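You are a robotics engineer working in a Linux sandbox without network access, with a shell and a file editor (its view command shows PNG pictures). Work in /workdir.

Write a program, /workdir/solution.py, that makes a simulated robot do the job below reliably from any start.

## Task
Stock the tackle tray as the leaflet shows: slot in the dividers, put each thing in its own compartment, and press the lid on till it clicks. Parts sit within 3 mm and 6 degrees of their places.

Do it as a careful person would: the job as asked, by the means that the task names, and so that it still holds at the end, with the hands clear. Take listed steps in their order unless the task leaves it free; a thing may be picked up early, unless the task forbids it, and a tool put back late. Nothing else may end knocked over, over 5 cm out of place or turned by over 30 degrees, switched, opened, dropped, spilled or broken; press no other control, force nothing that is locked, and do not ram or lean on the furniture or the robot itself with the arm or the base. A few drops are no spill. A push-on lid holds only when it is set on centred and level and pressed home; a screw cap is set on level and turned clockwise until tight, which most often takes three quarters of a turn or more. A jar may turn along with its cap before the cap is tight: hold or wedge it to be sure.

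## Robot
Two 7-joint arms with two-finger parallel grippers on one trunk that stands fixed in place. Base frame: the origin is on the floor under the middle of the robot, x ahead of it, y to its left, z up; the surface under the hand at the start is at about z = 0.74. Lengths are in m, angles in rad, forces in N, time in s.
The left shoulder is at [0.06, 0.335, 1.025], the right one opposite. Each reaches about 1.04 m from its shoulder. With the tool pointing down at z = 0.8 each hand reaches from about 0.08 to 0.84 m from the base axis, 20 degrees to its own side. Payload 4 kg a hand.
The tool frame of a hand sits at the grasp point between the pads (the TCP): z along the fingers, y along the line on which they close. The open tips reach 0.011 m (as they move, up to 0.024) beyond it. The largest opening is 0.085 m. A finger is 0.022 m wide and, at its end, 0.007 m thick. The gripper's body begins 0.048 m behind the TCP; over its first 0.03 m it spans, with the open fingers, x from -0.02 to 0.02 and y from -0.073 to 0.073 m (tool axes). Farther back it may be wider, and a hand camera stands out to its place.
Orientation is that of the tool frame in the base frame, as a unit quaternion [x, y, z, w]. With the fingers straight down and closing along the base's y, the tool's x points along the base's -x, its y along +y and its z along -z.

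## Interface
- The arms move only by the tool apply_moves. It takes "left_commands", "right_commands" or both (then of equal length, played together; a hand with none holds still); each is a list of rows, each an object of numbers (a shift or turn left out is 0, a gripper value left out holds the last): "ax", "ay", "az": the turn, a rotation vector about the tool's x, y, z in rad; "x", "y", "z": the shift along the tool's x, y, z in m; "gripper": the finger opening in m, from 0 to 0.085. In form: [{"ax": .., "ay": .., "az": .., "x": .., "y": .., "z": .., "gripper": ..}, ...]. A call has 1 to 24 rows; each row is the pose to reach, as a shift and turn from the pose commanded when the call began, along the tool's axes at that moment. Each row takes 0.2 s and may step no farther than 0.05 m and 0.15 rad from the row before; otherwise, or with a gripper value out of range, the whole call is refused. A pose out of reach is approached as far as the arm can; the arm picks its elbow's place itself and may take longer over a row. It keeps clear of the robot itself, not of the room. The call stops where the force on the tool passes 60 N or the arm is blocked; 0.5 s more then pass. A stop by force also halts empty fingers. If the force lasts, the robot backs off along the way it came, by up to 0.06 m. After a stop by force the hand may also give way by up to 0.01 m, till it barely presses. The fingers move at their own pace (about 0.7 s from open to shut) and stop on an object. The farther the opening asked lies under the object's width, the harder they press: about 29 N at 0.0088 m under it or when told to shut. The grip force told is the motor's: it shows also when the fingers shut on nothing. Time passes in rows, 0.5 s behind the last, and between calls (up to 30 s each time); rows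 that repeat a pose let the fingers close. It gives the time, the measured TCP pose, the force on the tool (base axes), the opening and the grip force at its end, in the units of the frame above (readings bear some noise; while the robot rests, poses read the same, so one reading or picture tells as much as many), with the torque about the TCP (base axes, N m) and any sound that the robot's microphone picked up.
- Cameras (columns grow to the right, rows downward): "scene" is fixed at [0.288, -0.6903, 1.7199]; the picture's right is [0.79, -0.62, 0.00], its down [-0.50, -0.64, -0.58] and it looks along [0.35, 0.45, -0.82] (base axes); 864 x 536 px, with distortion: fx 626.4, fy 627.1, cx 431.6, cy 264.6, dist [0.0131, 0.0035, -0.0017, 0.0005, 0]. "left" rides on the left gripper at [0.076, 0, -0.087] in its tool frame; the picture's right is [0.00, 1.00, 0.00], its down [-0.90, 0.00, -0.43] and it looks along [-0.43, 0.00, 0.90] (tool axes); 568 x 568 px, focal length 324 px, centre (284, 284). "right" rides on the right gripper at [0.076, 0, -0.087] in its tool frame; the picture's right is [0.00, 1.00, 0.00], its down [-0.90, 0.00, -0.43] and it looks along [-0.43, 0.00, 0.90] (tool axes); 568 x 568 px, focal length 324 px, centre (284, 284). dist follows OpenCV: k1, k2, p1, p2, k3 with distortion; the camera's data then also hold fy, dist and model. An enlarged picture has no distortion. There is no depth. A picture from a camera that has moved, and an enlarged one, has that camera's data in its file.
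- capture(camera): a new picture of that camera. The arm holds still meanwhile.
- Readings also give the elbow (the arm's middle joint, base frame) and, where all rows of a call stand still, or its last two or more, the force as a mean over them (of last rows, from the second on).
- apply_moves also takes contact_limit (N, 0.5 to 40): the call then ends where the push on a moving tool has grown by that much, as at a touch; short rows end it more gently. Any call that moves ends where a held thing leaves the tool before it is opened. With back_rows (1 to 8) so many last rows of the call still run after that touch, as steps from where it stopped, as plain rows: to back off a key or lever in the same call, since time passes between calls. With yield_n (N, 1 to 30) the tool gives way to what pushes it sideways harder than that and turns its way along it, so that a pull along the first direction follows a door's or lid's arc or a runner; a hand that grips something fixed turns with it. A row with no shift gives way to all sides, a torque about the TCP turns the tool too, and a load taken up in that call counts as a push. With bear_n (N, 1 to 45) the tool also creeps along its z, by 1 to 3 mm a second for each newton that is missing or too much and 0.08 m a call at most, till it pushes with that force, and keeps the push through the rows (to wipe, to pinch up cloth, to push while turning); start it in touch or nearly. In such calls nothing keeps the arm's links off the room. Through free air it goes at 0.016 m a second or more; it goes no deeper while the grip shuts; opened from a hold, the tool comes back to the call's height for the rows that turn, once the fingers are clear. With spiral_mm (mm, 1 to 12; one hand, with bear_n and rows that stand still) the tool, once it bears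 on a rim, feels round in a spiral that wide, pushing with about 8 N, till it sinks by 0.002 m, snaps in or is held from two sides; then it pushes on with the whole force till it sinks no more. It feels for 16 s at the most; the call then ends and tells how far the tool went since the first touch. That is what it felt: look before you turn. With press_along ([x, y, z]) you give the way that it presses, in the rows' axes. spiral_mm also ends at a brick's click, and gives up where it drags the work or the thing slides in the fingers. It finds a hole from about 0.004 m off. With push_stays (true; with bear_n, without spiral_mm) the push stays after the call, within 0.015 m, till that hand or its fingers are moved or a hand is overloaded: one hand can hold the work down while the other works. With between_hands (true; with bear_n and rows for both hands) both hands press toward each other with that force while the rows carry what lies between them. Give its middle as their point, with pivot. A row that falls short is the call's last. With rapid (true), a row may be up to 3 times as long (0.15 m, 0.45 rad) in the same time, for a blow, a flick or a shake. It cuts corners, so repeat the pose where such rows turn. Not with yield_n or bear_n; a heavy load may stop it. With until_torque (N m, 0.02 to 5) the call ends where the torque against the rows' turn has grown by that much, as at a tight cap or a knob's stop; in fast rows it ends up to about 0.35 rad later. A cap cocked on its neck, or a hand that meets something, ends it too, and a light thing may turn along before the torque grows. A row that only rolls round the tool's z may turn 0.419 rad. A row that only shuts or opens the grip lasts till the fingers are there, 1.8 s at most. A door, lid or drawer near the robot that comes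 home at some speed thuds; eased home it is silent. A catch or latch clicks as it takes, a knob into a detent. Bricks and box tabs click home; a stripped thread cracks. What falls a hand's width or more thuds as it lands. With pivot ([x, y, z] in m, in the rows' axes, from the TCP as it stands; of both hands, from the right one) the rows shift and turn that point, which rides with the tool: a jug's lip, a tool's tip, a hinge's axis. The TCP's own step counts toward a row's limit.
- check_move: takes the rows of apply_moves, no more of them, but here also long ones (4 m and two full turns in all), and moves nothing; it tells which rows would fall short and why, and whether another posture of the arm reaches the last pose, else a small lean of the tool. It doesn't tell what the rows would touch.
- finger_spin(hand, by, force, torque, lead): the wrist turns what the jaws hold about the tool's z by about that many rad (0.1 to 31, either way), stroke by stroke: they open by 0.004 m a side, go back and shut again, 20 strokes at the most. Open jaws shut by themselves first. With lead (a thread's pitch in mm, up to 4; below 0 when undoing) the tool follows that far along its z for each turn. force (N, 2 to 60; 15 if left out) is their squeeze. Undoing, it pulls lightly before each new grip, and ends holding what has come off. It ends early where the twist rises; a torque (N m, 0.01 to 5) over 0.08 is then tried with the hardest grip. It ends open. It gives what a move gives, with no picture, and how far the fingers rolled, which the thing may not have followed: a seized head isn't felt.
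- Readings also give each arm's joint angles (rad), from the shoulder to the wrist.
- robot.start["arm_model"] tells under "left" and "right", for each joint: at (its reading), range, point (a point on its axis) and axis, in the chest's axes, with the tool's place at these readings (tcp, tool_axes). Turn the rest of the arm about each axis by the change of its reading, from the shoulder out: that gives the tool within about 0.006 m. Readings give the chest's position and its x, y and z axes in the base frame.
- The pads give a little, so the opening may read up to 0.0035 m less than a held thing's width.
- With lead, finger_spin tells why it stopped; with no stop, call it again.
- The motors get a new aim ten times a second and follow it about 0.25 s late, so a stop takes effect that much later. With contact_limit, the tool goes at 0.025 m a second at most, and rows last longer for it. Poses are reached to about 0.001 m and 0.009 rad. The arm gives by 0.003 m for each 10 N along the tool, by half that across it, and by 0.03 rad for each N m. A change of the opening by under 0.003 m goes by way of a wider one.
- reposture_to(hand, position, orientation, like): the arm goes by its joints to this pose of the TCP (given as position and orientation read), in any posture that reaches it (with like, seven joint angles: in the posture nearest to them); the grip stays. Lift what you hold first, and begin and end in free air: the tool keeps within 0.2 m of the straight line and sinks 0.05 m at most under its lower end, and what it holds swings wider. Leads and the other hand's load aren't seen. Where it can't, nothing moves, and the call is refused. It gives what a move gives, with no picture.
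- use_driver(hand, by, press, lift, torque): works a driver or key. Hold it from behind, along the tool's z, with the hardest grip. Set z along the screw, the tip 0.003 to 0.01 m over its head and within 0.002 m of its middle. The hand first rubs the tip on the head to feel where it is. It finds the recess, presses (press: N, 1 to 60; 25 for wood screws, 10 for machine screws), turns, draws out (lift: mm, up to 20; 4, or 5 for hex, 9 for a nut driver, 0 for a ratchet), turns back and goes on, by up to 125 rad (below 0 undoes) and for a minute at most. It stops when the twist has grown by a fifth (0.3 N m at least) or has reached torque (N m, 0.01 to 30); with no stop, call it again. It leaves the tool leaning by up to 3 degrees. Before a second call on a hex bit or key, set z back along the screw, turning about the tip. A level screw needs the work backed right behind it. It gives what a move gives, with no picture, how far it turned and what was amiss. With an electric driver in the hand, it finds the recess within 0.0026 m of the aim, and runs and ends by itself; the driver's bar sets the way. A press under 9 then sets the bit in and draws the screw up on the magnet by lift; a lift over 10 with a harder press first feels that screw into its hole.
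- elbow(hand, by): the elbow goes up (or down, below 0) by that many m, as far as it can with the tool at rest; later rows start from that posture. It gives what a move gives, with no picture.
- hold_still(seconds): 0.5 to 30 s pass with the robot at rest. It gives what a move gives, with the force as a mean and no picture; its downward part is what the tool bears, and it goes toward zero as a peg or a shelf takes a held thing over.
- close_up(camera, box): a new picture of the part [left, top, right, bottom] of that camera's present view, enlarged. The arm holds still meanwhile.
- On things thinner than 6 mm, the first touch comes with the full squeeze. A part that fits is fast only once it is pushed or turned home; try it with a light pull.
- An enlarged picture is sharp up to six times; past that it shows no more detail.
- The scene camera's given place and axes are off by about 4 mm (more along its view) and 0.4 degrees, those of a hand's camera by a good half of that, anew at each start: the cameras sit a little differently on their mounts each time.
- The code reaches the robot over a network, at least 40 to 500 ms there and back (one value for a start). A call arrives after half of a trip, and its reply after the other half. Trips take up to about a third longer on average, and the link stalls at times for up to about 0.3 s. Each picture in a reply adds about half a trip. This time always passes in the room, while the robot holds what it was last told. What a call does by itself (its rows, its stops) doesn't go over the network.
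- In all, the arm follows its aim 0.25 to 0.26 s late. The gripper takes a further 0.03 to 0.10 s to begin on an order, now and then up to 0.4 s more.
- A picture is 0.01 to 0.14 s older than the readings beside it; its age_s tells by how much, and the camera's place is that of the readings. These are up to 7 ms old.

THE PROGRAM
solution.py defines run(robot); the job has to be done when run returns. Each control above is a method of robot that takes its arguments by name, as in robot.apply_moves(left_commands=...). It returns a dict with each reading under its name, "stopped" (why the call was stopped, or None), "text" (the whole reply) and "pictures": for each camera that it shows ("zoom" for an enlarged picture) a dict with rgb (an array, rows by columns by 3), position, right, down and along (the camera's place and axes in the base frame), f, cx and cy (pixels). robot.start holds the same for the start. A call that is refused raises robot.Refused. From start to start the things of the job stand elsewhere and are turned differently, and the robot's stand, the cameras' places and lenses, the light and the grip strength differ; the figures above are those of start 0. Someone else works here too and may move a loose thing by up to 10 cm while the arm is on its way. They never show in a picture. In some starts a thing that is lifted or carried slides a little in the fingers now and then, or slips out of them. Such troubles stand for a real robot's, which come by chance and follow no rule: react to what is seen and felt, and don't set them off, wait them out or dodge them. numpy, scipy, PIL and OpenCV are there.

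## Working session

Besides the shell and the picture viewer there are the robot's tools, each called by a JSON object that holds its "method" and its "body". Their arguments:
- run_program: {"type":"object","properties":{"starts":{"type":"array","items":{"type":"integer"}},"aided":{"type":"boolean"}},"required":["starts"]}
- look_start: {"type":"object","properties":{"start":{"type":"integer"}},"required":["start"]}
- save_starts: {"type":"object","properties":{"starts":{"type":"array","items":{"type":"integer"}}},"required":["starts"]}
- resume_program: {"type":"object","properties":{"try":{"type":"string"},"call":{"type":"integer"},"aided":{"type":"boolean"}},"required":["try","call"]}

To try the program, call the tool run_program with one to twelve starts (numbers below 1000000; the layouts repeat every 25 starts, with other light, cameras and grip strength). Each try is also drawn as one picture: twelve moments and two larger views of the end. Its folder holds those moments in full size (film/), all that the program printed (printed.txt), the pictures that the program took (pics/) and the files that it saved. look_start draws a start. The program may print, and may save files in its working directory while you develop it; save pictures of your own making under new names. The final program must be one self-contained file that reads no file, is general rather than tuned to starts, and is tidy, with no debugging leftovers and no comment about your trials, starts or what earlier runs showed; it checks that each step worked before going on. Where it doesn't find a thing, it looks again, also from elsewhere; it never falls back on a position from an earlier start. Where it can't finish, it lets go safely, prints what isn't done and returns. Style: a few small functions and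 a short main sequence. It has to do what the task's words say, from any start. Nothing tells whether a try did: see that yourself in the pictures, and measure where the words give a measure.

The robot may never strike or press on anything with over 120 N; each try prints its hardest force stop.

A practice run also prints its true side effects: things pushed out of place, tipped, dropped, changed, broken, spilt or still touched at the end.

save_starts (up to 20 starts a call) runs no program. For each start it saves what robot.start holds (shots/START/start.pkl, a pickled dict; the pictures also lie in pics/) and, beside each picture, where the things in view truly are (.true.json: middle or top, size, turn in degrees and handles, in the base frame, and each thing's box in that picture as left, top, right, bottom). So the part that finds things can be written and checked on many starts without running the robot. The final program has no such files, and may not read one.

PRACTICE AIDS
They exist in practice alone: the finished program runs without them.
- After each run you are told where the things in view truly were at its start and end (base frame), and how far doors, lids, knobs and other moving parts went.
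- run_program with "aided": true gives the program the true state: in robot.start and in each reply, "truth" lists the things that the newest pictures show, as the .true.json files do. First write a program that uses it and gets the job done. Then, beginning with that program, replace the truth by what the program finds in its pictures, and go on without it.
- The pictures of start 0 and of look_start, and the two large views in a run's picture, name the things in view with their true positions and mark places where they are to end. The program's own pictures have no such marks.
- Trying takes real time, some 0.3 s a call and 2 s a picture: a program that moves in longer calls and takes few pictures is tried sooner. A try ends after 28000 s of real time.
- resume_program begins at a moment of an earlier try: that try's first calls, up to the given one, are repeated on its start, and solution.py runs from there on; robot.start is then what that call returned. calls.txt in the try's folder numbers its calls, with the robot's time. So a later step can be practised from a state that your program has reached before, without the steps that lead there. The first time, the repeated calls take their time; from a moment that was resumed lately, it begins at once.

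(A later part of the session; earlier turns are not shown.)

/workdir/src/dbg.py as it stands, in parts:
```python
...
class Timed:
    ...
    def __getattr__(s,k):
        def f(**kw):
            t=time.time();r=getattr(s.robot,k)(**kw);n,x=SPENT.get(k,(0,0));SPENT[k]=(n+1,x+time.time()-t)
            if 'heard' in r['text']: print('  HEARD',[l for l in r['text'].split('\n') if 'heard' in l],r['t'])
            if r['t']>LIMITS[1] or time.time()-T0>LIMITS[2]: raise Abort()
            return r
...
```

```bash
cd /workdir; sed -i "s/if r\['t'\]>LIMITS/if r.get('t',0)>LIMITS/; s/if 'heard' in l\],r\['t'\])/if 'heard' in l],r.get('t'))/" src/dbg.py; cat src/x_full.py; cat mk.sh; cat src/a_base.py
```

```text
_run=run
def run(robot):
  try: _run(Timed(robot))
  except Abort: print('ABORT')
  except Exception:
    import traceback;print(traceback.format_exc())
  finally: print('END',clock());pickle.dump((LOG,NOTES),open('log.pkl','wb'))
#!/bin/bash
cd /workdir; cat src/[a-h]_*.py src/dbg.py src/x_$1.py > solution.py; python -m py_compile solution.py
"""Stock the tackle tray as the leaflet shows: dividers, then tackle, then the lid."""
import itertools
from dataclasses import dataclass

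import cv2
import numpy as np
from scipy import ndimage
from scipy.optimize import least_squares
from scipy.spatial import ConvexHull
from scipy.spatial.transform import Rotation

# The robot (lengths in m, angles in rad).
SHOULDER = {"left": np.array([0.06, 0.335, 1.025]), "right": np.array([0.06, -0.335, 1.025])}
WRIST = 0.31                      # from the TCP back to the wrist
STRETCH = (0.30, 0.715)           # usable distances from shoulder to wrist
CAMERA = np.array([0.076, 0.0, -0.087])
CAMERA_TILT, FOCAL, SIDE = 0.445, 323.8, 568

# Heights of the table, the mat on it and the tray on that.
TABLE = 0.74
MAT = TABLE + 0.010
FLOOR = MAT + 0.004
RIM = MAT + 0.040
TRAVEL = RIM + 0.07

TOLERANCE = np.array([0.003, np.radians(6)])
X, Y, Z = np.eye(3)


class Trouble(Exception):
    """A step did not go as planned."""


class Slip(Trouble):
    """What a hand held has left it."""


# ---------------------------------------------------------------- geometry

def unit(v):
    return v / np.maximum(np.linalg.norm(v, axis=-1, keepdims=True), 1e-12)


def wrap(angle):
    return (angle + np.pi) % (2 * np.pi) - np.pi


def bearing(v):
    return np.arctan2(v[..., 1], v[..., 0])


def turn(vector):
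    return Rotation.from_rotvec(vector).as_matrix()


def turn_of(matrix):
    return Rotation.from_matrix(matrix[:3, :3]).as_rotvec()


def swing(a, b):
    """The shortest turn that takes direction a to b, as a rotation vector."""
    axis = np.cross(a, b)
    return unit(axis) * np.arctan2(np.linalg.norm(axis), a @ b)


def frame(position=(0, 0, 0), axes=np.eye(3)):
    """A pose as a 4 x 4 matrix, or a stack of them."""
    pose = np.tile(np.eye(4), np.broadcast_shapes(np.shape(position)[:-1], np.shape(axes)[:-2]) + (1, 1))
    pose[..., :3, :3], pose[..., :3, 3] = axes, position
    return pose


def shifted(pose, by):
    return frame(by) @ pose


def nudged(pose, step):
    """The pose shifted by step[:3] and turned by step[3:], along its own axes."""
    return pose @ frame(step[:3], turn(step[3:]))


def cocked(pose, corner, shift, tilt):
    """The pose tipped about one of its corners and shifted, along its own axes."""
    return pose @ frame(np.add(corner, shift), turn(tilt)) @ frame(np.negative(corner))


def between(a, b):
    """The step that nudges pose a to pose b."""
    relative = np.linalg.inv(a) @ b
    return np.r_[relative[:3, 3], turn_of(relative)]


def apart(a, b):
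    """Distance and angle between two poses."""
    return np.linalg.norm(between(a, b).reshape(2, 3), axis=1)


def placed(pose, points):
    return np.asarray(points) @ pose[:3, :3].T + pose[:3, 3]


def attitude(heading, lean=(0, 0, 0)):
    """Tool axes: fingers down and camera toward heading, then all tipped by lean."""
    return turn(lean) @ turn(heading * Z) @ np.diag([1.0, -1.0, -1.0])


def box(low, high):
    return np.array(list(itertools.product(*zip(low, high))), float)


def tip_length(gap):
    """How far the finger tips reach beyond the TCP; they swing on an arc."""
    return np.sqrt(0.057 ** 2 - (gap / 2 - 0.005) ** 2) - 0.0326


def pinch(point, axes, gap):
    """The tool pose that has the middle of the finger tips at the point."""
    return frame(point - tip_length(gap) * axes[..., 2], axes)


def hand_boxes(gap):
    """Boxes round a hand, in its tool frame: pads, their backs and the links, in pairs; then body and camera."""
    inner, tip = gap / 2, tip_length(gap)
    finger = [box((-0.011, inner, tip - 0.038), (0.011, inner + 0.007, tip)),
              box((-0.007, inner, tip - 0.038), (0.007, inner + 0.014, tip - 0.007)),
              np.r_[box((-0.014, inner, tip - 0.038), (0.014, inner + 0.024, 0))[::2],
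                    box((-0.02, inner, -0.048), (0.02, 0.06 + 0.3 * inner, 0))[::2]]]
    return [part * [1, side, 1] for part in finger for side in (1, -1)] + [
        box((-0.038, -0.065, -0.16), (0.038, 0.065, -0.048)), box((-0.06, -0.03, -0.125), (0.1, 0.03, -0.075))]


# ---------------------------------------------------------------- pictures

class View:
    """A hand camera's picture, with the camera's mounting error and colour cast taken out."""

    def __init__(self, picture, arm):
        axes = np.array([picture["right"], picture["down"], picture["along"]]).T
        self.given = frame(picture["position"], turn(turn_of(axes)))
        self.pose = nudged(self.given, arm.mount)
        self.rgb = picture["rgb"].astype(np.float32) / arm.cast
        self.focal = picture["f"]
        self.centre = np.array([picture["cx"], picture["cy"]]) - 0.5
        self.free = np.ones(self.rgb.shape[:2], np.uint8)
        self.free[max(0, int(self.centre[1] + 0.6 * self.focal)):] = 0
        self.hide(placed(arm.pose, hand_boxes(arm.gap)[:6]))
        self.hide(placed(arm.other.pose, hand_boxes(arm.other.gap)))
        self.free = cv2.erode(self.free, np.ones((int(self.focal / 80) + 3,) * 2), borderValue=0)

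    def hide(self, boxes):
        for corners in boxes:
            if placed(np.linalg.inv(self.pose), corners)[:, 2].min() > 0.02:
                cv2.fillConvexPoly(self.free, cv2.convexHull(self.project(corners).astype(np.int32)), 0)

    def project(self, points, camera=None):
        camera = self.pose if camera is None else camera
        local = (points - camera[:3, 3]) @ camera[:3, :3]
        return local[..., :2] / np.maximum(local[..., 2:], 1e-3) * self.focal + self.centre

    def shows(self, points):
        """Which points lie in the picture and not behind a hand."""
        return sample(self.free, self.project(points)) > 0

    def colours(self, points):
        return sample(self.rgb, self.project(points))


def sample(image, pixels):
    sheet = np.clip(pixels, -9, 9999).astype(np.float32).reshape(len(pixels), -1, 2)
    values = cv2.remap(image, sheet, None, cv2.INTER_LINEAR, borderMode=cv2.BORDER_REPLICATE)
    return values.reshape(pixels.shape[:-1] + image.shape[2:])


class Grid:
    """A level patch of the bench, cut into square cells."""

    def __init__(self, middle, half, cell=0.001):
        self.cell, self.corner = cell, np.asarray(middle[:2]) - half
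        self.shape = tuple(np.round(2 * np.broadcast_to(half, 2) / cell).astype(int))

    def points(self, z, cells=None):
        cells = np.moveaxis(np.indices(self.shape), 0, -1) if cells is None else np.asarray(cells)
        return np.concatenate([self.corner + cells * self.cell, np.full(cells.shape[:-1] + (1,), z)], -1)

    def cells(self, points):
        cells = np.round((points[..., :2] - self.corner) / self.cell).astype(np.int32)
        return np.clip(cells, 0, np.array(self.shape, np.int32) - 1)

    def fill(self, image, corners, value):
        return cv2.fillConvexPoly(image, cv2.convexHull(self.cells(corners)[:, ::-1].copy()), float(value))

    def picture(self, view, z):
        """The view as seen from straight above, true for height z, and where it is valid."""
        points = self.points(z)
        return view.colours(points), view.shows(points)


def find_blobs(view, mask, z, least):
    """Patches of a mask, of that area at least, as if they lay at height z: (pose, length, width, area)."""
    grid = Grid(view.pose[:3, 3], 0.35)
    points = grid.points(z)
    flat = (sample(mask, view.project(points)) > 0.5) & view.shows(points)
    blobs = []
    for contour in cv2.findContours(flat.T.astype(np.uint8), cv2.RETR_EXTERNAL, cv2.CHAIN_APPROX_SIMPLE)[0]:
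        area = cv2.contourArea(contour) * grid.cell ** 2
        if area > least:
            middle, sides, angle = cv2.minAreaRect(contour)
            pose = frame(grid.points(z, middle), turn(np.radians(angle + 90 * (sides[1] > sides[0])) * Z))
            blobs.append((pose, (max(sides) + 1) * grid.cell, (min(sides) + 1) * grid.cell, area))
    return blobs


def find_pattern(grid, response, z, points, yaws):
    """The level pose at which the pattern of points best matches a response map, and how well."""
    half = np.linalg.norm(points[:, :2], axis=1).max() + 0.01
    patch, best = Grid((0, 0), half, grid.cell), (-1.0, None)
    response = np.pad(cv2.GaussianBlur(response.astype(np.float32), (0, 0), 1), patch.shape[0] // 2)
    for yaw in yaws:
        pattern = np.zeros(patch.shape, np.float32)
        pattern[tuple(patch.cells(points @ turn(yaw * Z).T).T)] = 1
        match = cv2.matchTemplate(response, pattern / pattern.sum(), cv2.TM_CCORR)
        if match.max() > best[0]:
            best = match.max(), frame(grid.points(z, np.unravel_index(match.argmax(), match.shape)), turn(yaw * Z))
    return best[::-1]


def find_edges(view, image, points, inward, reach):
    """Search across an outline for its edges; inward holds its normals in the picture.

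    A grey image has to grow brighter inward; in a colour image any change counts.
    Gives the edges' pixels and strengths."""
    scale = view.focal / np.linalg.norm(points.mean(0) - view.pose[:3, 3])
    span = max(2.0, reach * scale) + 1
    steps = np.arange(-span, span, 0.5)
    lines = view.project(points)[:, None] + inward[:, None] * steps[:, None]
    along = inward[:, None, ::-1] * [-1, 1]
    profile = np.mean([sample(image, lines + k * along) for k in (-2, -1, 0, 1, 2)], axis=0)
    slope = 2 * ndimage.gaussian_filter1d(profile, 1.5, axis=1, order=1, mode="nearest")
    slope = slope if slope.ndim == 2 else np.linalg.norm(slope, axis=2)
    peak = 1 + (slope * (1 - 0.6 * (steps / span) ** 2))[:, 1:-1].argmax(1)
    before, top, after = (slope[np.arange(len(peak)), peak + k] for k in (-1, 0, 1))
    offset = steps[peak] + 0.5 * np.clip(0.5 * (before - after) / np.minimum(before - 2 * top + after, -1e-9), -1, 1)
    return view.project(points) + inward * offset[:, None], top * view.shows(points)


def along_lines(lines, spacing):
    """Points along lines given as (start, end), and the lines' directions there."""
    rows = []
    for start, end in np.array(lines, float):
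        count = max(2, round(np.linalg.norm(end - start) / spacing))
        rows += [(point, unit(end - start)) for point in np.linspace(start, end, count)]
    return np.moveaxis(np.array(rows), 1, 0)


def match_strips(view, image, pose, strips, width, reach, least):
    """Pair the middles of level, bright strips with the picture: (view, points, pixels, normals)."""
    points, along = strips
    aside = np.cross(Z, along) * width / 2
    here = view.project(placed(pose, points))
    normal = unit(view.project(placed(pose, points + 1e-3 * along)) - here)[:, ::-1] * [1, -1]
    (one, rise), (other, fall) = (find_edges(view, image, placed(pose, points - k * aside), k * normal, reach) for k in (1, -1))
    expected = ((view.project(placed(pose, points + 2 * aside)) - here) * normal).sum(1)
    good = (np.minimum(rise, fall) > least) & (abs(((other - one) * normal).sum(1) - expected) < 1.5 + 0.3 * expected)
    return view, points[good], (one + other)[good] / 2, normal[good]


def outline(view, pose, shape, count=100):
    """Points evenly round a convex shape's silhouette, and the inward normals in the picture."""
    pixels = view.project(placed(pose, shape))
    hull = cv2.convexHull(pixels.astype(np.float32), returnPoints=False)[:, 0]
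    hull = np.r_[hull, hull[0]]
    sides = np.diff(pixels[hull], axis=0)
    run = np.r_[0, np.cumsum(np.linalg.norm(sides, axis=1))]
    at = (np.arange(count) + 0.5) / count * run[-1]
    points = np.stack([np.interp(at, run, shape[hull, k]) for k in range(3)], 1)
    return points, unit(sides[np.searchsorted(run, at) - 1])[:, ::-1] * [-1, 1]


def match_outline(view, image, pose, shape, reach, least):
    points, normal = outline(view, pose, shape)
    pixels, strength = find_edges(view, image, placed(pose, points), normal, reach)
    return view, points[strength > least], pixels[strength > least], normal[strength > least]


def misfit(matches, pose, mount=None):
    """How far, in mm, each matched point lies from its edge."""
    parts = []
    for view, points, pixels, normal in matches:
        camera = view.pose if mount is None else nudged(view.given, mount)
        points = placed(pose, points)
        size = 1000 * np.linalg.norm(points - view.pose[:3, 3], axis=1) / view.focal
        parts.append(((view.project(points, camera) - pixels) * normal).sum(1) * size)
    return np.concatenate(parts)


def solve(errors, leeway, reach):
    """Robust least squares for a step whose entries are expected to be of about the size leeway."""
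    leeway, scale = np.asarray(leeway, float), 250 * reach

    def softened(x):
        e = errors(x * leeway) / scale
        return np.r_[np.sign(e) * np.sqrt(np.log1p(e * e)), x]

    return least_squares(softened, np.zeros(len(leeway)), method="lm", max_nfev=12 * len(leeway), xtol=1e-4).x * leeway


def fit_pose(match, views, pose, leeway, reaches):
    """Draw a pose onto the edges that match() finds; gives it and the number of points that fit."""
    for reach in reaches:
        matches = [match(view, pose, reach) for view in views]
        pose = nudged(pose, solve(lambda step: misfit(matches, nudged(pose, step)), leeway, reach))
    return pose, (abs(misfit(matches, pose)) < 0.6).sum() / len(views)


# ---------------------------------------------------------------- arms

class Arm:
    def __init__(self, robot, side):
        self.robot, self.side, self.shoulder, self.other = robot, side, SHOULDER[side], None
        self.mount, self.cast = np.zeros(6), np.ones(3, np.float32)
        self.read(robot.start)
        self.aim = self.pose
        self.taken_at = self.opening = None       # the tool's pose and opening as it took what it holds

    def read(self, reply):
        self.reply = reply
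        self.pose = frame(reply[self.side + "_position"], Rotation.from_quat(reply[self.side + "_orientation"]).as_matrix())
        self.gap = reply[self.side + "_finger_gap"]
        self.force = np.array(reply[self.side + "_contact_force"])

    def wrist(self, pose):
        """The wrist's place, from the shoulder."""
        return pose[..., :3, 3] - WRIST * pose[..., :3, 2] - self.shoulder

    def roll(self, pose):
        """About how far the wrist is rolled: the tool's heading, counted from straight out."""
        heading = np.arctan2(pose[..., 1, 0] + pose[..., 0, 1], pose[..., 0, 0] - pose[..., 1, 1])
        return wrap(heading - bearing(self.wrist(pose)))

    def angles(self, pose, roll=0.0):
        """Heading and lean of a tool pose, the heading unwound so that the wrist is rolled by about roll."""
        return np.r_[bearing(self.wrist(pose)) + roll + wrap(self.roll(pose) - roll), swing(-Z, pose[:3, 2])]

    def reaches(self, pose):
        stretch = np.linalg.norm(self.wrist(pose), axis=-1)
        return (STRETCH[0] < stretch) & (stretch < STRETCH[1]) & (abs(self.roll(pose)) < 2.6)

    def serves(self, pose):
        """Whether the arm reaches the pose and the way down to it."""
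        return self.reaches(pose) & self.reaches(shifted(pose, (TRAVEL - pose[..., 2, 3:]) * Z))

    def path(self, goals, pace):
        """Poses, a row apart, that lead through the goals without winding the wrist past its stop."""
        roll = self.reply[self.side + "_joint angles"][6] * (0.5 if self.side == "right" else -0.5)
        here, poses = np.r_[self.aim[:3, 3], self.angles(self.aim, roll)], []
        for goal in goals:
            there = np.r_[goal[:3, 3], self.angles(goal)]
            way = there - here
            rows = int(max(np.linalg.norm(way[:3]) / pace, (abs(way[3]) + np.linalg.norm(way[4:])) / min(0.145, 25 * pace))) + 1
            poses += [frame(s[:3], attitude(s[3], s[4:])) for s in np.linspace(here, there, rows + 1)[1:]]
            here = there
        return poses

    def play(self, poses, gap=None, **options):
        """Send poses as rows; tells whether they all ran without a stop."""
        for first in range(0, len(poses), 24):
            part = poses[first:first + 24]
            rows = [dict(zip(("x", "y", "z", "ax", "ay", "az"), between(self.aim, pose).tolist())) for pose in part]
            if gap is not None:
                rows[0]["gripper"] = float(gap)
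            self.read(self.robot.apply_moves(**{self.side + "_commands": rows}, **options))
            if "out of reach" in self.reply["text"] and (apart(self.pose, part[-1]) > (0.003, 0.02)).any() and not self.reply["stopped"]:
                self.aim = self.pose
                raise Trouble(f"the {self.side} arm fell short")
            if self.reply["stopped"]:
                self.aim = self.pose
                if "left the tool" in self.reply["stopped"]:
                    self.taken_at = None
                    raise Slip("what was held slipped out")
                return False
            self.aim = part[-1]
        return True

    def move(self, *goals, gap=None, pace=0.04, rest=1):
        if not self.play(self.path(goals, pace) + [goals[-1]] * rest, gap):
            raise Trouble(self.reply["stopped"])

    def feel(self, *goals, limit=4.0, pace=0.005):
        """Move gently until something is touched; tells whether the last goal was reached."""
        return self.play(self.path(goals, pace), contact_limit=limit)

    def travel(self, goal, gap=None):
        """Rise, cross above everything on the bench and come to the goal."""
        if (apart(self.aim, goal) < 1e-4).all():
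            return
        over = [shifted(pose, (TRAVEL - pose[2, 3]) * Z) for pose in (self.aim, goal) if pose[2, 3] < TRAVEL]
        if self.aim[2, 3] < TRAVEL - 0.01 and gap is not None:
            self.move(over.pop(0), rest=0)
        self.move(*over, goal, gap=gap)

    def home_in(self, goal, within=0.0006):
        """Work off the little that friction leaves between the tool and its goal."""
        for _ in range(4):
            self.aim = self.pose
            if np.linalg.norm((self.pose - goal)[:2, 3]) < within:
                return
            self.move(goal, pace=0.005)

    def grip(self, gap):
        self.play([self.aim] * 2, gap)

    def take(self, goal, width):
        """Go the last of the way by touch and shut the fingers on something of that width."""
        if not self.feel(goal):
            self.move(nudged(self.aim, [0, 0, -0.002, 0, 0, 0]))
            if apart(self.pose, goal)[0] > 0.009:
                raise Trouble("the fingers met something")
        self.opening = self.gap
        self.grip(0)
        self.aim = self.taken_at = self.pose
        if not 0.7 * width - 0.002 < self.gap < width + 0.004:
            raise Trouble("the fingers took no proper hold")

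    def release(self, gap):
        """Open the fingers that far and draw them back."""
        self.grip(gap)
        if self.gap < gap - 0.0007:       # they are wedged and would lift what they press on
            print('  WEDGED',gap,self.gap)
            self.grip(max(self.gap - 0.0005, 0))
        self.taken_at = None
        back = nudged(self.aim, [0, 0, -0.015, 0, 0, 0])
        self.move(back, shifted(back, 0.025 * Z), pace=0.006, rest=0)

    def put_back(self):
        """Set down whatever is still held where it was taken."""
        if self.taken_at is not None and self.gap > 0.001:
            if apart(self.pose, self.taken_at)[0] > 0.003:
                self.travel(shifted(self.taken_at, 0.03 * Z))
                self.feel(self.taken_at)
            self.release(self.opening)
        self.taken_at = None

    def park(self):
        spot = self.shoulder * [0, 1.7, 0] + [0.42, 0, 0.98]
        if np.linalg.norm(self.aim[:3, 3] - spot) > 0.02:
            self.travel(frame(spot, attitude(bearing(spot - self.shoulder))))

    def snap(self, point=None, size=None):
        """A picture from where the hand is; enlarged to a field of that size round the point, if given."""
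        if point is None:
            return View(self.robot.capture(camera=self.side)["pictures"][self.side], self)
        local = turn(CAMERA_TILT * Y) @ (placed(np.linalg.inv(self.pose), point) - CAMERA)
        half = int(np.clip(FOCAL * size / 2 * np.linalg.norm(local) / local[2] ** 2, 48, SIDE / 2))
        column, row = np.clip(SIDE / 2 + FOCAL * np.array([local[1], -local[0]]) / local[2], half, SIDE - half).astype(int).tolist()
        reply = self.robot.close_up(camera=self.side, box=[column - half, row - half, column + half, row + half])
        return View(reply["pictures"]["zoom"], self)

    def face(self, point, distance, twist=0.0, slant=0.0):
        """Point the camera at the point, slanting that much from the vertical along the heading.

        The heading is twist from straight out. Where reach demands it, the hand leans."""
        out = unit((point - self.shoulder) * [1, 1, 0])
        for lean in sorted(np.arange(-1.2, 0.6, 0.04), key=abs):
            axes = turn(lean * np.cross(Z, out)) @ attitude(bearing(out) + twist) @ turn((CAMERA_TILT + slant) * Y)
            sight = axes @ turn(-CAMERA_TILT * Y) @ Z
            near = point - axes @ CAMERA
            pose = frame(near - sight * max(distance, (near[2] - TRAVEL) / sight[2]), axes)
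            if self.reaches(pose):
                return self.travel(pose, gap=0.085)
        raise Trouble(f"the {self.side} arm cannot look there")
```

```bash
cd /workdir; cat src/b_tray.py src/c_div.py
```

```text
# ---------------------------------------------------------------- the tray
# Its frame lies in the middle of its rim: x across the lanes, away from the robot; y along them.

TRAY_HALF = np.array([0.0925, 0.1375])
TRAY_RIM = box((*-TRAY_HALF, 0), (*TRAY_HALF, 0))
WALL, LANE, SLOT = 0.0025, 0.06083, 0.045
WALLS_X, ENDS_Y = LANE * np.array([-1.5, -0.5, 0.5, 1.5]), (TRAY_HALF[1] - WALL / 2) * np.array([-1, 1])
WALL_TOPS = along_lines([[(x, (k + 0.2) * SLOT, 0), (x, (k + 0.8) * SLOT, 0)] for x in WALLS_X for k in range(-3, 3)]
                        + [[(x - 0.024, y, 0), (x + 0.024, y, 0)] for x in (-LANE, 0, LANE) for y in ENDS_Y], 0.004)
RIB_TOPS = along_lines([[(x + side * 0.0255, y, -0.001), (x + side * 0.028, y, -0.001)] for x in (-LANE, 0, LANE)
                        for side in (-1, 1) for y in np.add.outer(SLOT * np.arange(-2, 3), [-0.0032, 0.0032]).flat], 1)
RIBS = np.array([box((x - 0.0058, y - 0.004, 0), (x + 0.0058, y + 0.004, 0)) for x in WALLS_X for y in SLOT * np.arange(-2, 3)])
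LEVEL = np.array([0.01, 0.01, 0, 0, 0, 0.05])


def match_tray(view, pose, reach):
    grey = view.rgb.mean(2)
    walls = match_strips(view, grey, pose, WALL_TOPS, WALL, reach, 4)
    if reach > 0.0025:
        return walls
    ribs = match_strips(view, grey, pose, RIB_TOPS, 0.0013, reach, 4)
    return view, *(np.concatenate(pair) for pair in zip(walls[1:], ribs[1:]))


def spot_tray(view):
    """Roughly where the tray is: its wall tops make a ladder of thin white lines."""
    grid = Grid(view.pose[:3, 3], 0.4, 0.002)
    image, valid = grid.picture(view, RIM)
    thin = cv2.morphologyEx(image.min(2), cv2.MORPH_TOPHAT, np.ones((5, 5)))
    pose, score = find_pattern(grid, np.minimum(thin / 50, 1) * valid, RIM, WALL_TOPS[0], np.radians(np.arange(-45, 46, 1.5)))
    return pose if score > 0.2 else None


def find_tray(arm):
    for spot in ((0.66, -0.2), (0.66, -0.4), (0.66, 0.0), (0.5, -0.2)):
        arm.face(np.array([*spot, RIM]), 0.36, slant=-0.25)
        view = arm.snap()
        tray = spot_tray(view)
        if tray is not None:
            return tray
    raise Trouble("the tray was not found")


def calibrate(arm, views, tray, leeway):
    """Find the camera's mounting error and colour cast, and the tray, from views of the tray."""
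    loose = [0.01] * 3 + [0.02] * 3
    poses = [fit_pose(match_tray, [view], tray, loose, (0.008, 0.004, 0.002))[0] for view in views]
    matches = [match_tray(view, pose, 0.001) for view, pose in zip(views, poses)]
    for reach in (0.01, 0.003, 0.001):
        step = solve(lambda s: misfit(matches, nudged(tray, s[:6]), arm.mount + s[6:]), [*leeway, *loose], reach)
        tray, arm.mount = nudged(tray, step[:6]), arm.mount + step[6:]
    errors = abs(misfit(matches, tray, arm.mount))
    print('  calibrated',len(errors),np.median(errors),show(tray),clock())
    if len(errors) < 150 or np.median(errors) > 0.4:
        raise Trouble(f"the {arm.side} camera's views of the tray disagree")
    white = np.median(views[-1].colours(placed(tray, Grid((0, 0.07), 0.05, 0.004).points(0))), axis=(0, 1))
    arm.cast = arm.cast * white / white.mean()
    return tray


def circle_tray(arm, tray):
    views = []
    for twist, slant, y in ((1.4, -0.3, 0.07), (0, -0.3, -0.07), (0, 0.2, 0.07), (-1.4, -0.3, 0.07)):
        point = placed(tray, (-0.02, y, 0))
        arm.face(point, 0.2, twist, slant)
        views.append(arm.snap(point, 0.2))
    return views


class Bench:
    """The two arms and what is known of the tray."""

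    def __init__(self, robot):
        self.left, self.right = Arm(robot, "left"), Arm(robot, "right")
        self.left.other, self.right.other = self.right, self.left
        self.tray, self.rack, self.upset = None, [], False

    def calibrate(self):
        self.left.park()
        tray = find_tray(self.right)
        self.tray = calibrate(self.right, circle_tray(self.right, tray), tray, LEVEL)
        self.right.park()
        calibrate(self.left, circle_tray(self.left, self.tray), self.tray, LEVEL)

    def watch(self, arm):
        """Hold the arm's camera on the tray from its own side, out of the other arm's way."""
        side = np.sign(arm.shoulder[1])
        point = np.round(self.tray[:3, 3] + 0.06 * side * Y, 2)
        arm.face(point, 0.42, side * np.pi / 2 - bearing(point - arm.shoulder), -0.95)

    def make_way(self, arm, point):
        """Take the other arm out of the way of work at the point."""
        if np.sign(arm.other.shoulder[1]) * (point[1] - self.tray[1, 3]) > TRAY_HALF[1]:
            arm.other.park()
        else:
            self.watch(arm.other)

    def arm_for(self, point):
        """The arm nearer to the point, with the other out of its way."""
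        arm = self.left if point[1] > 0.14 or np.linalg.norm((point - self.right.shoulder)[:2]) > 0.8 else self.right
        self.make_way(arm, point)
        return arm

    def refit_tray(self, *views):
        tray, count = fit_pose(match_tray, views, self.tray, LEVEL, (0.006, 0.002, 0.001))
        if count < 20:
            raise Trouble("the tray is not where it was")
        return tray

    def two_views(self, arm, point, size):
        """Enlarged views of a point over the tray from both hands, made to agree on where the tray is."""
        self.watch(arm.other)
        self.tray = self.refit_tray(arm.snap())
        views = [arm.snap(point, size), arm.other.snap(point, max(size, 0.15))]
        views[1].pose = self.tray @ np.linalg.inv(self.refit_tray(views[1])) @ views[1].pose
        return views

    def recover(self):
        """After a mishap: empty the hands and look where the tray is."""
        self.left.put_back()
        self.right.put_back()
        self.left.park()
        if self.tray is not None:
            self.right.face(self.tray[:3, 3], 0.25, slant=-0.2)
            try:
                self.tray = self.refit_tray(self.right.snap())
            except Trouble:
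                self.calibrate()

    def attempt(self, step, *arguments, tries=4):
        """Do a step, recovering and trying again if it fails; tells whether it worked."""
        for _ in range(tries):
            try:
                if self.upset:
                    self.recover()
                self.upset = False
                step(*arguments)
                return True
            except (Trouble, self.left.robot.Refused) as trouble:
                print(f"Trouble: {trouble}.",'at',self.left.pose[:3,3]*1e3,self.right.pose[:3,3]*1e3,'t',max(self.left.reply['t'],self.right.reply['t']))
                self.upset = True
        return False

    def withdraw(self):
        for arm in (self.left, self.right):
            arm.put_back()
            arm.park()

    def in_tray(self, pose, margin=0.0):
        return (abs(between(self.tray, pose)[:2]) < TRAY_HALF + margin).all()


# ---------------------------------------------------------------- dividers

DIVIDER_HALF = np.array([0.02865, 0.001, 0.017])
DIVIDER = box(-DIVIDER_HALF, DIVIDER_HALF)
DIVIDER_TOP = along_lines([[(-0.026, 0, 0.017), (0.026, 0, 0.017)]], 0.002)
HOLDER = box((-0.021, -0.011, 0), (0.021, 0.011, 0))                                   # in which one stands in the rack
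SLOTS = [(-1, 2), (-1, 1), (0, 1), (-1, 0), (1, 0), (-1, -1), (0, -1), (-1, -2)]      # lane, slot


def orange(rgb):
    red, green, blue = np.moveaxis(cv2.GaussianBlur(rgb, (0, 0), 0.8), -1, 0)
    return ((red > 2.0 * green + 4) & (red > 2.5 * blue) & (green > blue + 0.05 * red)).astype(np.float32)


def match_divider(view, pose, reach):
    if reach > 0.001:
        return match_outline(view, orange(view.rgb), pose, DIVIDER, reach, 0.15)
    return match_outline(view, view.rgb, pose, DIVIDER, reach, 4)


def match_divider_top(view, pose, reach):
    return match_strips(view, view.rgb[..., 0].copy(), pose, DIVIDER_TOP, 0.002, reach, 2)


def spot_dividers(bench, view, z):
    """Rough poses of the dividers that stand outside the tray."""
    return [frame(pose[:3, 3] * [1, 1, 0] + (MAT + DIVIDER_HALF[2]) * Z, turn(wrap(2 * bearing(pose[:, 0])) / 2 * Z))
            for pose, length, _, _ in find_blobs(view, orange(view.rgb), z, 3e-5) if 0.045 < length < 0.09 and not bench.in_tray(pose)]


def fit_divider_top(view, pose):
    pose, count = fit_pose(match_divider_top, [view], pose, LEVEL, (0.005, 0.002))
    return pose if count > 12 else None


def find_divider(bench):
    arm = bench.right
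    for x, y in ((-0.17, 0), (-0.17, -0.2), (-0.17, 0.1)):
        arm.face(placed(bench.tray, (x, y, 0)), 0.22, slant=-0.2)
        view = arm.snap()
        for rough in sorted(spot_dividers(bench, view, MAT + 0.022), key=lambda pose: -pose[1, 3]):
            pose = fit_divider_top(view, rough)
            if pose is not None:
                return pose
    raise Trouble("no divider was found")


def take_divider(bench, place):
    """Pinch a divider's top, leaning as reach to its place demands; gives the tool's pose in the divider's frame."""
    arm = bench.right
    holds = pinch(0.003 * Z, attitude(0, np.outer(np.arange(0, 0.6, 0.03), -Y)), 0)
    hold = holds[arm.reaches(shifted(bench.tray @ place @ holds, 0.07 * Z)).argmax()]
    pose = find_divider(bench)
    arm.travel(shifted(pose @ hold, 0.04 * Z), gap=0.016)
    pose = fit_divider_top(arm.snap(pose[:3, 3], 0.09), pose)
    if pose is None:
        raise Trouble("the divider is not where it was")
    bench.rack.append(pose)
    arm.move(shifted(pose @ hold, 0.02 * Z))
    arm.home_in(shifted(pose @ hold, 0.02 * Z))
    arm.take(pose @ hold, 2 * DIVIDER_HALF[1])
    print('  took',show(pose),round(arm.gap*1e3,1),between(pose@hold,arm.pose)*1e3)
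    return hold


def insert_divider(bench, place, hold):
    """Dip one corner into its groove, level the divider so that the other follows, and push it to the floor."""
    arm = bench.right

    def at(x, z, tilt=0.0):
        return cocked(bench.tray @ place, -DIVIDER_HALF * [1, 0, 1], (x, 0, z), -tilt * Y) @ hold

    arm.travel(at(0.0012, 0.052, 0.14))
    for _ in range(6):
        arm.move(at(0.0012, 0.052, 0.14), at(0.0012, 0.042, 0.14), pace=0.005)
        views = bench.two_views(arm, arm.pose[:3, 3] - 0.025 * Z, 0.1)
        pose, count = fit_pose(match_divider, views[1:], arm.pose @ np.linalg.inv(hold),
                               [0.005, 0.0001, 0.005, 0.002, 0.1, 0.002], (0.008, 0.004, 0.002, 0.0006, 0.0006))
        print('  in hand',between(arm.pose @ np.linalg.inv(hold),pose)*1e3,count,'tray',show(bench.tray))
        if count < 40:
            raise Trouble("the divider is not in the fingers")
        hold = np.linalg.inv(pose) @ arm.pose
        arm.home_in(at(0.0012, 0.04, 0.14))
        if (arm.feel(at(0.0012, 0.04, 0.14), at(0.0012, 0.0325, 0.14), limit=3, pace=0.001)
                and arm.feel(at(-0.001, 0.0325, 0.14), at(-0.0012, 0.031), at(-0.0007, 0.025), limit=6, pace=0.001)):
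            for limit in (8, 15):
                arm.feel(at(-0.0007, -0.005), limit=limit, pace=0.003)
                print('  seat',(arm.pose-at(0,0))[:3,3]*1e3,extra(arm))
                if (arm.pose - at(0, 0))[2, 3] < 0.0015:
                    return arm.release(0.012)
        print('  BLOCKED',(arm.pose-at(0,0))[:3,3]*1e3,extra(arm))
        arm.move(shifted(arm.aim, (at(0, 0.045) - arm.aim)[2, 3] * Z), pace=0.005, rest=0)
    raise Trouble("the divider does not go into its slot")


def slot_divider(bench, lane, slot):
    place = frame((lane * LANE, slot * SLOT, FLOOR + DIVIDER_HALF[2] - RIM))
    print('divider',lane,slot)
    bench.watch(bench.left)
    insert_divider(bench, place, take_divider(bench, place))
    view = bench.right.snap()
    bench.tray = bench.refit_tray(view)
    pose = fit_divider_top(view, bench.tray @ place)
    print('  check',view.n,None if pose is None else between(bench.tray @ place,pose)*1e3)
    if pose is None or (apart(pose, bench.tray @ place) > TOLERANCE).any():
        raise Trouble("the divider does not stand in its slot")
```

```bash
cd /workdir; cat src/d_shape.py src/e_find.py
```

```text
# ---------------------------------------------------------------- what things look like

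# A paint's direction in the plane of log(red/green) and log(blue/green), its spread (degrees) and least strength.
HUES = {"red": (-5, 14, 0.45), "pink": (34, 23, 0.3), "blue": (100, 62, 0.38), "yellow": (-84, 18, 0.45), "teal": (155, 20, 0.3),
        "green": (-138, 24, 0.48), "orange": (-38, 17, 0.75), "mat": (-148, 40, 0.12), "wood": (-42, 25, 0.25)}


def soft(value):
    return np.clip(0.5 + value, 0, 1).astype(np.float32)


def morph(image, operation, size):
    size = int(size) // 2 * 2 + 1
    return cv2.morphologyEx(image, operation, cv2.getStructuringElement(cv2.MORPH_ELLIPSE, (size, size)))


def paint_map(rgb, paint, scale):
    """How much each pixel looks like the paint, from 0 to 1; scale is in pixels per mm."""
    logs = np.log(cv2.GaussianBlur(rgb, (0, 0), max(0.6, 0.25 * scale)) + 6)
    light, chroma = logs.max(2), logs[..., 0] - logs[..., 1] + 1j * (logs[..., 2] - logs[..., 1])
    if paint in HUES:
        hue, spread, least = HUES[paint]
        chroma = chroma * np.exp(-1j * np.radians(hue))
        likeness = soft(3 * (chroma.real / least - 1)) * soft((spread - abs(np.angle(chroma, deg=True))) / 6)
        return morph(likeness, cv2.MORPH_CLOSE, 3 * scale)
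    if paint == "spot":
        return soft(morph(light, cv2.MORPH_BLACKHAT, 5 * scale) - 0.6)
    if paint == "brass":
        golden = np.maximum(-chroma.imag - 0.9 * abs(chroma.real), 0)
        return morph(soft(7 * morph(golden, cv2.MORPH_TOPHAT, 3 * scale) - 1), cv2.MORPH_DILATE, 3 * scale)
    grey = soft((0.16 - abs(chroma - 0.02 - 0.02j)) / 0.12)
    light = light - np.median(light)
    if paint == "lead":
        return 0.6 * grey + 0.4 * soft(-2.5 * light - 0.6)
    return np.maximum(grey * soft(2 * light + 1), soft(3 * (logs.min(2) - np.median(logs.max(2))) - 0.5))


def lathe(profile, sides=24):
    """Corners of a body turned about z, from its profile of (z, radius) in mm."""
    angles = np.arange(sides) * 2 * np.pi / sides
    return 1e-3 * np.array([(r * np.cos(a), r * np.sin(a), z) for z, r in profile for a in angles])


def ball(radius):
    return lathe([(radius * np.cos(a), radius * np.sin(a)) for a in np.linspace(0.15, np.pi - 0.15, 11)])


def skin(corners, count):
    """Samples of a convex body's surface: rows of point and normal, the normal as long as the sample's area."""
    middle, half = (corners.max(0) + corners.min(0)) / 2, np.ptp(corners, axis=0) / 2
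    z, angle = np.linspace(1, -1, 2 * count + 1)[1::2], 2.39996 * np.arange(count)
    rays = half * np.c_[np.sqrt(1 - z * z) * np.cos(angle), np.sqrt(1 - z * z) * np.sin(angle), z]
    planes = ConvexHull(corners - middle).equations
    nearness = rays @ planes[:, :3].T / -planes[:, 3]
    normals, reach = planes[nearness.argmax(1), :3], 1 / nearness.max(1, keepdims=True)
    areas = 4 * np.pi / count * half.prod() * reach ** 2 / (rays * normals).sum(1, keepdims=True)
    return np.c_[middle + rays * reach, normals * areas]


@dataclass
class Shape:
    """A thing in its own frame, as it is to lie in the tray: z up, and x along it toward its head."""
    hull: np.ndarray
    patches: list                 # (paint, surface samples, weight); paint None is the thing's own colour
    grip: np.ndarray              # where the fingers take it
    width: float                  # across the fingers
    steady: bool                  # whether it rights itself from a slight tilt
    round: bool = True


def lure(profile, thickness, spot, bill, grip):
    """A lure on its flank, with a white belly and bill toward y and a dark spot on either side."""
    radius = max(ring[1] for ring in profile)
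    hull = lathe(profile, 16)[:, ::-1] * [1, 1, thickness / 2 / radius]
    body, dot = skin(hull, 600), skin(ball(1) * spot[2:], 40)
    belly = unit(body[:, 4:])[:, 0]
    dot = dot[dot[:, 2] > 0] + 1e-3 * np.array([*spot[:2], 0.48 * thickness, 0, 0, 0])
    plate = 1e-3 * np.array([(x, y + side, z * up) for x, y, z in bill for side in (-0.7, 0.7) for up in (-1, 1)])
    patches = [(None, body[belly < 0.7], 1), ("white", body[belly > 0.8], 1), ("white", skin(plate, 60), 2),
               ("spot", np.r_[dot, dot * [1, 1, -1, 1, 1, -1]], 12)]
    return Shape(hull, patches, 1e-3 * grip * X, 2e-3 * radius, steady=thickness < 1.5 * radius, round=False)


def bobber():
    body, button = skin(ball(14.5), 500), skin(ball(3.3) + 0.0145 * Z, 120)
    patches = [(None, body[:250], 1), ("white", body[250:], 0.5), ("white", button[:45], 4)]
    return Shape(ball(14.5), patches, 0.002 * Z, 0.029, steady=False)


def sinker():
    hull = lathe([(-10, 8.5), (-8.7, 9.9), (-7, 10.4), (0, 9.2), (7, 7.2), (13.5, 3.3)])
    return Shape(hull, [(None, skin(hull, 400), 1), ("brass", skin(ball(2) + 0.016 * Z, 40), 8)], -0.002 * Z, 0.0205, steady=True)


def pot():
    cap, body = lathe([(4.2, 16.45), (10, 16.45), (10.8, 15.8)]), lathe([(-11, 15.3), (4.2, 15.8)])
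    top, side = skin(cap, 600), skin(body, 300)
    patches = [(None, top[unit(top[:, 3:])[:, 2] > -0.5], 1), ("white", side[abs(unit(side[:, 3:])[:, 2]) < 0.5], 0.6)]
    return Shape(np.r_[cap, body], patches, 0.014 * Z, 0.033, steady=True)


MINNOW = lure([(-52, 1.6), (-38, 4.8), (-28, 6.5), (-18, 7.8), (-8, 8.8), (6, 9.5), (22, 9), (32, 7.9), (42, 5.6), (49, 1.8)],
              16.4, (14.3, -1.9, 2.3, 1.2, 0.1), [(46.3, 3.5, 3.3), (55.3, 8, 5.2)], grip=4)
CRANKBAIT = lure([(-31.6, 2), (-18, 7.5), (-8, 10.8), (0, 12.5), (6, 13), (12, 12.3), (17, 10.5), (22, 7.3), (25.5, 2.5)],
                 18, (5.7, -2.7, 1.4, 1.8, 0.1), [(23.7, 4.7, 4), (33.2, 9.3, 7)], grip=13.5)
BOBBER, SINKER, POT = bobber(), sinker(), pot()


class Evidence:
    """What one view says for and against poses of a shape near a point."""

    def __init__(self, view, shape, colour, point):
        self.shape, self.inverse, self.focal = shape, np.linalg.inv(view.pose), np.float32(view.focal)
        scale = 1e-3 * view.focal / np.linalg.norm(point - view.pose[:3, 3])
        length = int(1e3 * np.ptp(shape.hull, axis=0).max() * scale)
        side = length + int(70 * scale)
        corner = np.round(view.project(point) - side / 2)
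        window = np.indices((side, side)).T + corner
        rgb, free = sample(view.rgb, window), sample(view.free, window).astype(np.float32)
        self.centre, self.patches = (view.centre - corner).astype(np.float32), []
        for paint, samples, weight in shape.patches:
            likeness = paint_map(rgb, paint or colour, scale)
            likeness = (likeness - np.maximum(0.4, cv2.blur(likeness, (2 * length,) * 2))) * free
            self.patches.append((cv2.GaussianBlur(weight * likeness, (0, 0), 0.4 * scale), samples.astype(np.float32)))
        logs = cv2.GaussianBlur(np.log(rgb + 10), (0, 0), max(0.7, 0.4 * scale))
        slope = np.stack(np.gradient(logs, axis=(1, 0)), -1) * scale
        slope = np.take_along_axis(slope, (slope ** 2).sum(3, keepdims=True).argmax(2, keepdims=True), 2)[:, :, 0]
        self.slope = (slope / (np.linalg.norm(slope, axis=2, keepdims=True) + 0.15) * free[..., None]).astype(np.float32)

    def pixels(self, local, points):
        points = points.astype(np.float32) @ local[:, :3, :3].transpose(0, 2, 1) + local[:, None, :3, 3]
        return points[..., :2] * (self.focal / points[..., 2:]) + self.centre

    def agreement(self, poses):
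        """For each pose, how well the paints and the outline agree with the view; each is about 1 at best."""
        local = (self.inverse @ poses).astype(np.float32)
        eye = -unit((local[:, None, :3, 3] @ local[:, :3, :3])[:, 0])
        paint = sum((sample(likeness, self.pixels(local, samples[:, :3])) * np.maximum(eye @ samples[:, 3:].T, 0)).sum(1)
                    for likeness, samples in self.patches)
        hull = self.pixels(local, self.shape.hull)
        rim = np.take_along_axis(hull, (COMPASS @ hull.transpose(0, 2, 1)).argmax(2)[..., None], 1)
        sides = np.roll(rim, -1, 1) - rim
        edge = sum(abs((sample(self.slope, rim + k * sides)[..., ::-1] * sides) @ np.float32([1, -1])).sum(1) for k in (0.17, 0.5, 0.83))
        return paint / (0.45 * np.ptp(self.shape.hull, axis=0)[:2].prod()), edge / (2.2 * np.linalg.norm(sides, axis=2).sum(1))


COMPASS = np.float32([(np.cos(a), np.sin(a)) for a in np.arange(32) * np.pi / 16])
CHANCE = np.random.default_rng(0)


def jiggled(poses, spread, count):
    """So many random variations of each pose, most of them small."""
    steps = CHANCE.normal(size=(len(poses) * count, 6)) * CHANCE.random((len(poses) * count, 6)) ** 2 * spread
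    return np.repeat(poses, count, 0) @ frame(steps[:, :3], turn(steps[:, 3:]))


def search(views, shape, colour, poses, spread, prior, rounds=30):
    """Climb from the poses to the one that agrees best with the views; gives it and its agreement with each."""
    evidence = [Evidence(view, shape, colour, poses[:, :3, 3].mean(0)) for view in views]

    def merit(poses):
        return np.mean([sum(one.agreement(poses)) for one in evidence], axis=0) / 2 - prior(poses)

    values = merit(poses)
    for part in np.linspace(0, 1, rounds):
        keep = np.argsort(-values)[:int(40 * 0.06 ** part)]
        poses, values, count = poses[keep], values[keep], 240 // len(keep)
        tried = jiggled(poses, np.multiply(spread, 0.15 ** part), count)
        merits = merit(tried)
        best = merits.reshape(-1, count).argmax(1) + count * np.arange(len(keep))
        better = merits[best] > values
        poses[better], values[better] = tried[best[better]], merits[best[better]]
    pose = poses[values.argmax()]
    return pose, np.array([one.agreement(pose[None]) for one in evidence])[..., 0]


def foot(shape, poses):
    """The height of a shape's lowest point."""
    return poses[..., 2, 3] + (poses[..., 2, :3] @ shape.hull.T).min(-1)


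def search_lying(views, shape, colour, point, ground=(TABLE, FLOOR), rounds=30):
    """The pose of a thing that lies near the point, any way up, on ground between two heights."""
    count = 1200
    rolls = CHANCE.uniform(-np.pi, np.pi, (count, 1)) * (np.arange(count)[:, None] % 3 > 0)
    poses = frame(point + CHANCE.normal(size=(count, 3)) * 0.005, turn(CHANCE.uniform(-np.pi, np.pi, (count, 1)) * Z) @ turn(rolls * X))
    poses[:, 2, 3] += CHANCE.uniform(*ground, count) - foot(shape, poses)
    steadiness = 0.05 if shape.steady and np.ptp(ground) < 0.002 else 0.01

    def prior(poses):
        height, tilt = foot(shape, poses), np.arccos(np.clip(poses[:, 2, 2], -1, 1))
        afloat = abs(height - np.clip(height, ground[0] - 0.001, ground[1] + 0.001))
        return np.minimum(30 * afloat, 0.25) + steadiness * np.minimum(tilt / 0.12, 1)

    return search(views, shape, colour, poses, [0.005] * 3 + [0.6, 0.3, 0.3], prior, rounds)


# ---------------------------------------------------------------- finding the tackle

BESIDE_TRAY = [(-0.2, 0.1), (-0.2, 0.34), (0.02, 0.32), (0.08, 0.16)]     # spots to look at, from the tray's middle
ELSEWHERE = [(0.14, 0.42), (-0.1, 0.5), (0, -0.06), (-0.18, -0.14)]


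@dataclass(eq=False)
class Thing:
    name: str
    shape: Shape
    colour: str
    lane: int
    span: tuple                   # the slots between which its compartment lies
    pose: np.ndarray = None       # where it was last seen or put
    tries: int = 0
    corrections: int = 0
    doubted: bool = False         # whether the last look before gripping it missed it
    done: bool = False

    @property
    def compartment(self):
        """The corners of its compartment, in the tray's frame."""
        ends = np.clip(SLOT * np.array(self.span) + (0.001, -0.001), WALL - TRAY_HALF[1], TRAY_HALF[1] - WALL)
        return box(((WALL - LANE) / 2, ends[0], FLOOR - RIM), ((LANE - WALL) / 2, ends[1], FLOOR - RIM)) + self.lane * LANE * X

    @property
    def place(self):
        """Its pose in the tray's frame: in the middle of its compartment, head to the left."""
        return frame(self.compartment.mean(0) - self.shape.hull[:, 2].min() * Z, turn(np.pi / 2 * Z))

    def houses(self, tray, pose):
        return (abs(between(tray, pose)[:2] - self.place[:2, 3]) < np.ptp(self.compartment, axis=0)[:2] / 2).all()

    def covers(self, point):
        if self.pose is None:
            return False
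        rim = cv2.convexHull(np.float32(placed(self.pose, self.shape.hull)[:, :2]))
        return cv2.pointPolygonTest(rim, point[:2].tolist(), True) > -0.006

    def error(self, tray):
        """How far it is shifted and turned from its place."""
        shift, angle = between(tray @ self.place, self.pose).reshape(2, 3)
        return np.linalg.norm([shift * [1, 1, 0], swing(Z, self.pose[:3, 2]) if self.shape.round else angle], axis=1)


def leaflet():
    return [Thing("blue minnow", MINNOW, "blue", 1, (0, 3)), Thing("pink minnow", MINNOW, "pink", 1, (-3, 0)),
            Thing("red crankbait", CRANKBAIT, "red", 0, (1, 3)), Thing("yellow crankbait", CRANKBAIT, "yellow", 0, (-1, 1)),
            Thing("green crankbait", CRANKBAIT, "green", 0, (-3, -1)),
            Thing("first bobber", BOBBER, "red", -1, (2, 3)), Thing("second bobber", BOBBER, "red", -1, (1, 2)),
            Thing("first sinker", SINKER, "lead", -1, (0, 1)), Thing("second sinker", SINKER, "lead", -1, (-1, 0)),
            Thing("split shot pot", POT, "lead", -1, (-2, -1)), Thing("swivel pot", POT, "blue", -1, (-3, -2))]


def sightings(view, grid, where, shape, colour):
    """Likely poses of one kind of thing in a wide view, each with its merit."""
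    points = grid.points(MAT + 0.008)
    likeness = sample(paint_map(view.rgb, colour, 1), view.project(points))
    size = 0.3 * shape.width / grid.cell
    response = (cv2.GaussianBlur(likeness, (0, 0), size) - cv2.GaussianBlur(likeness, (0, 0), 2.5 * size)) * view.shows(points)
    peaks = np.argwhere(where & (response > 0.12) & (response == ndimage.maximum_filter(response, int(0.04 / grid.cell))))
    peaks = sorted(map(tuple, peaks), key=lambda peak: -response[peak])[:6]
    found = [search_lying([view], shape, colour, points[peak], rounds=12) for peak in peaks]
    return [(agreement.mean(), pose) for pose, agreement in found]


class Tackle:
    """The things to be stocked, and a map of the bench round them."""

    def __init__(self, bench):
        self.bench, self.things, self.mistaken = bench, leaflet(), []
        self.origin = bench.tray[:3, 3] * [1, 1, 0]
        self.grid = Grid(self.origin + 0.1 * Y, np.array([0.36, 0.56]))
        self.mat, self.wood = np.zeros((2, *self.grid.shape), np.uint8)     # where they were seen bare
        self.ground = self.clutter = None

    def survey(self, spots, least=0.4, tray_too=True):
        """Look at spots of the bench for the things whose whereabouts are unknown."""
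        views = []
        for x, y in spots:
            arm, point = self.bench.left if y > 0.02 else self.bench.right, self.origin + (x, y, MAT)
            self.bench.make_way(arm, point)
            arm.face(point, 0.32, slant=-0.2)
            views.append(arm.snap())
        self.map_ground(views)
        extent = morph(self.mat, cv2.MORPH_DILATE, 100) | morph(self.wood, cv2.MORPH_DILATE, 50)
        tray = self.grid.fill(np.zeros_like(extent), placed(self.bench.tray, 1.15 * TRAY_RIM), 1)
        self.assign(views, [extent > tray] + [tray > 0] * tray_too, least)
        self.clutter[morph(self.heights(self.things), cv2.MORPH_DILATE, 25) > 0] = 0

    def seek(self, thing):
        """Look for a thing round where it was last, then all over the bench."""
        last, thing.pose = thing.pose, None
        if last is not None:
            self.mistaken.append((thing.shape, last))
            self.survey([last[:2, 3] - self.origin[:2]], least=0.55)
        if thing.pose is None:
            self.survey(CHANCE.normal(BESIDE_TRAY + ELSEWHERE, 0.02))

    def map_ground(self, views):
        """Chart the table, the mat, the rack and the leaflet; whatever else hides wood or mat is clutter."""
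        grid = self.grid
        for view, (paint, bare, z) in itertools.product(views, (("mat", self.mat, MAT), ("wood", self.wood, TABLE))):
            likeness = paint_map(view.rgb, paint, 0) - sum(paint_map(view.rgb, other, 1) for other in ("green", "yellow", "red"))
            seen = (sample(likeness, view.project(grid.points(z))) > 0.5) & view.shows(grid.points(z))
            bare |= morph(seen.astype(np.uint8), cv2.MORPH_OPEN, 15)
        points, pieces = grid.points(TABLE), ndimage.label(self.mat)[0]
        self.ground = grid.fill(np.float32(points[..., 2]), points[pieces == np.bincount(pieces[pieces > 0]).argmax()], MAT)
        self.clutter = morph(1 - np.where(self.ground > (TABLE + MAT) / 2, self.mat, self.wood), cv2.MORPH_OPEN, 7)
        for pose in self.bench.rack:
            grid.fill(self.ground, placed(pose, HOLDER), MAT + 0.012)
        large = points[morph(self.clutter, cv2.MORPH_OPEN, 70) > 0] - self.origin
        behind = large[(large[:, 0] > 0.125) & (large[:, 0] < 0.26) & (abs(large[:, 1] - 0.22) < 0.12)]
        foot_x, left_y = behind[:, 0].min(initial=0.26), behind[:, 1].max(initial=0.1) + 0.01
        for step in range(8):     # the leaflet leans back
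            grid.fill(self.ground, self.origin + box((foot_x + 0.012 * step, -0.3, 0), (0.36, left_y, 0)), RIM + 0.033 * step)
        print('  leaflet',foot_x,left_y,[v.n for v in views])

    def heights(self, things):
        heights = np.zeros(self.grid.shape, np.float32)
        for corners in (placed(thing.pose, thing.shape.hull) for thing in things if thing.pose is not None):
            self.grid.fill(heights, corners, corners[:, 2].max())
        return heights

    def assign(self, views, regions, least):
        """Give each lost thing the best sighting that no other thing accounts for."""
        leads = [(merit - self.doubt(thing, pose), pose, thing)
                 for thing, view, region in itertools.product(self.things, views, regions) if thing.pose is None
                 for merit, pose in sightings(view, self.grid, region, thing.shape, thing.colour)]
        for merit, pose, thing in sorted(leads, key=lambda lead: -lead[0]):
            if merit > least and thing.pose is None and not any(other.covers(pose[:3, 3]) for other in self.things):
                thing.pose = pose
                print('  sighted',thing.name,round(merit,2),show(pose))

    def doubt(self, thing, pose):
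        refuted = sum(shape is thing.shape and apart(pose, old)[0] < 0.02 for shape, old in self.mistaken)
        return 0.08 * (refuted + self.bench.in_tray(pose))

    def ground_under(self, thing):
        """The lowest and the highest ground on which the thing may be lying."""
        if self.bench.in_tray(thing.pose):
            return FLOOR, FLOOR
        heights = self.ground[tuple(self.grid.cells(placed(thing.pose, thing.shape.hull + 0.006 * unit(thing.shape.hull))).T)]
        return min(heights.min(), MAT), min(heights.max(), MAT + 0.012)

    def inspect(self, thing):
        """Measure a thing's pose in two close views; tells whether it is there."""
        point, views = thing.pose[:3, 3], []
        arm, inside = self.bench.arm_for(point), self.bench.in_tray(thing.pose)
        twists = np.array([1.57, -1.57]) - bearing(point - arm.shoulder) if inside else np.array([1.9, -1.9])
        for twist in sorted(twists, key=lambda twist: -twist * arm.roll(arm.aim)):
            arm.face(point, 0.19, twist, -0.27 if inside else -0.35)
            views.append(arm.snap(point, np.ptp(thing.shape.hull, axis=0).max() + 0.08))
        pose, agreement = search_lying(views, thing.shape, thing.colour, point, self.ground_under(thing))
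        print('  inspect',arm.side,[v.n for v in views],show(pose),'tilt',round(tilt(pose)),'moved',(pose-thing.pose)[:3,3]*1e3,agreement.ravel());note('inspect',thing.name,views,pose)
        if agreement.mean() < 0.52 or agreement[:, 1].mean() < 0.66:
            return False
        thing.pose = pose
        if inside:
            self.bench.tray = self.bench.refit_tray(*views)
        return True
```

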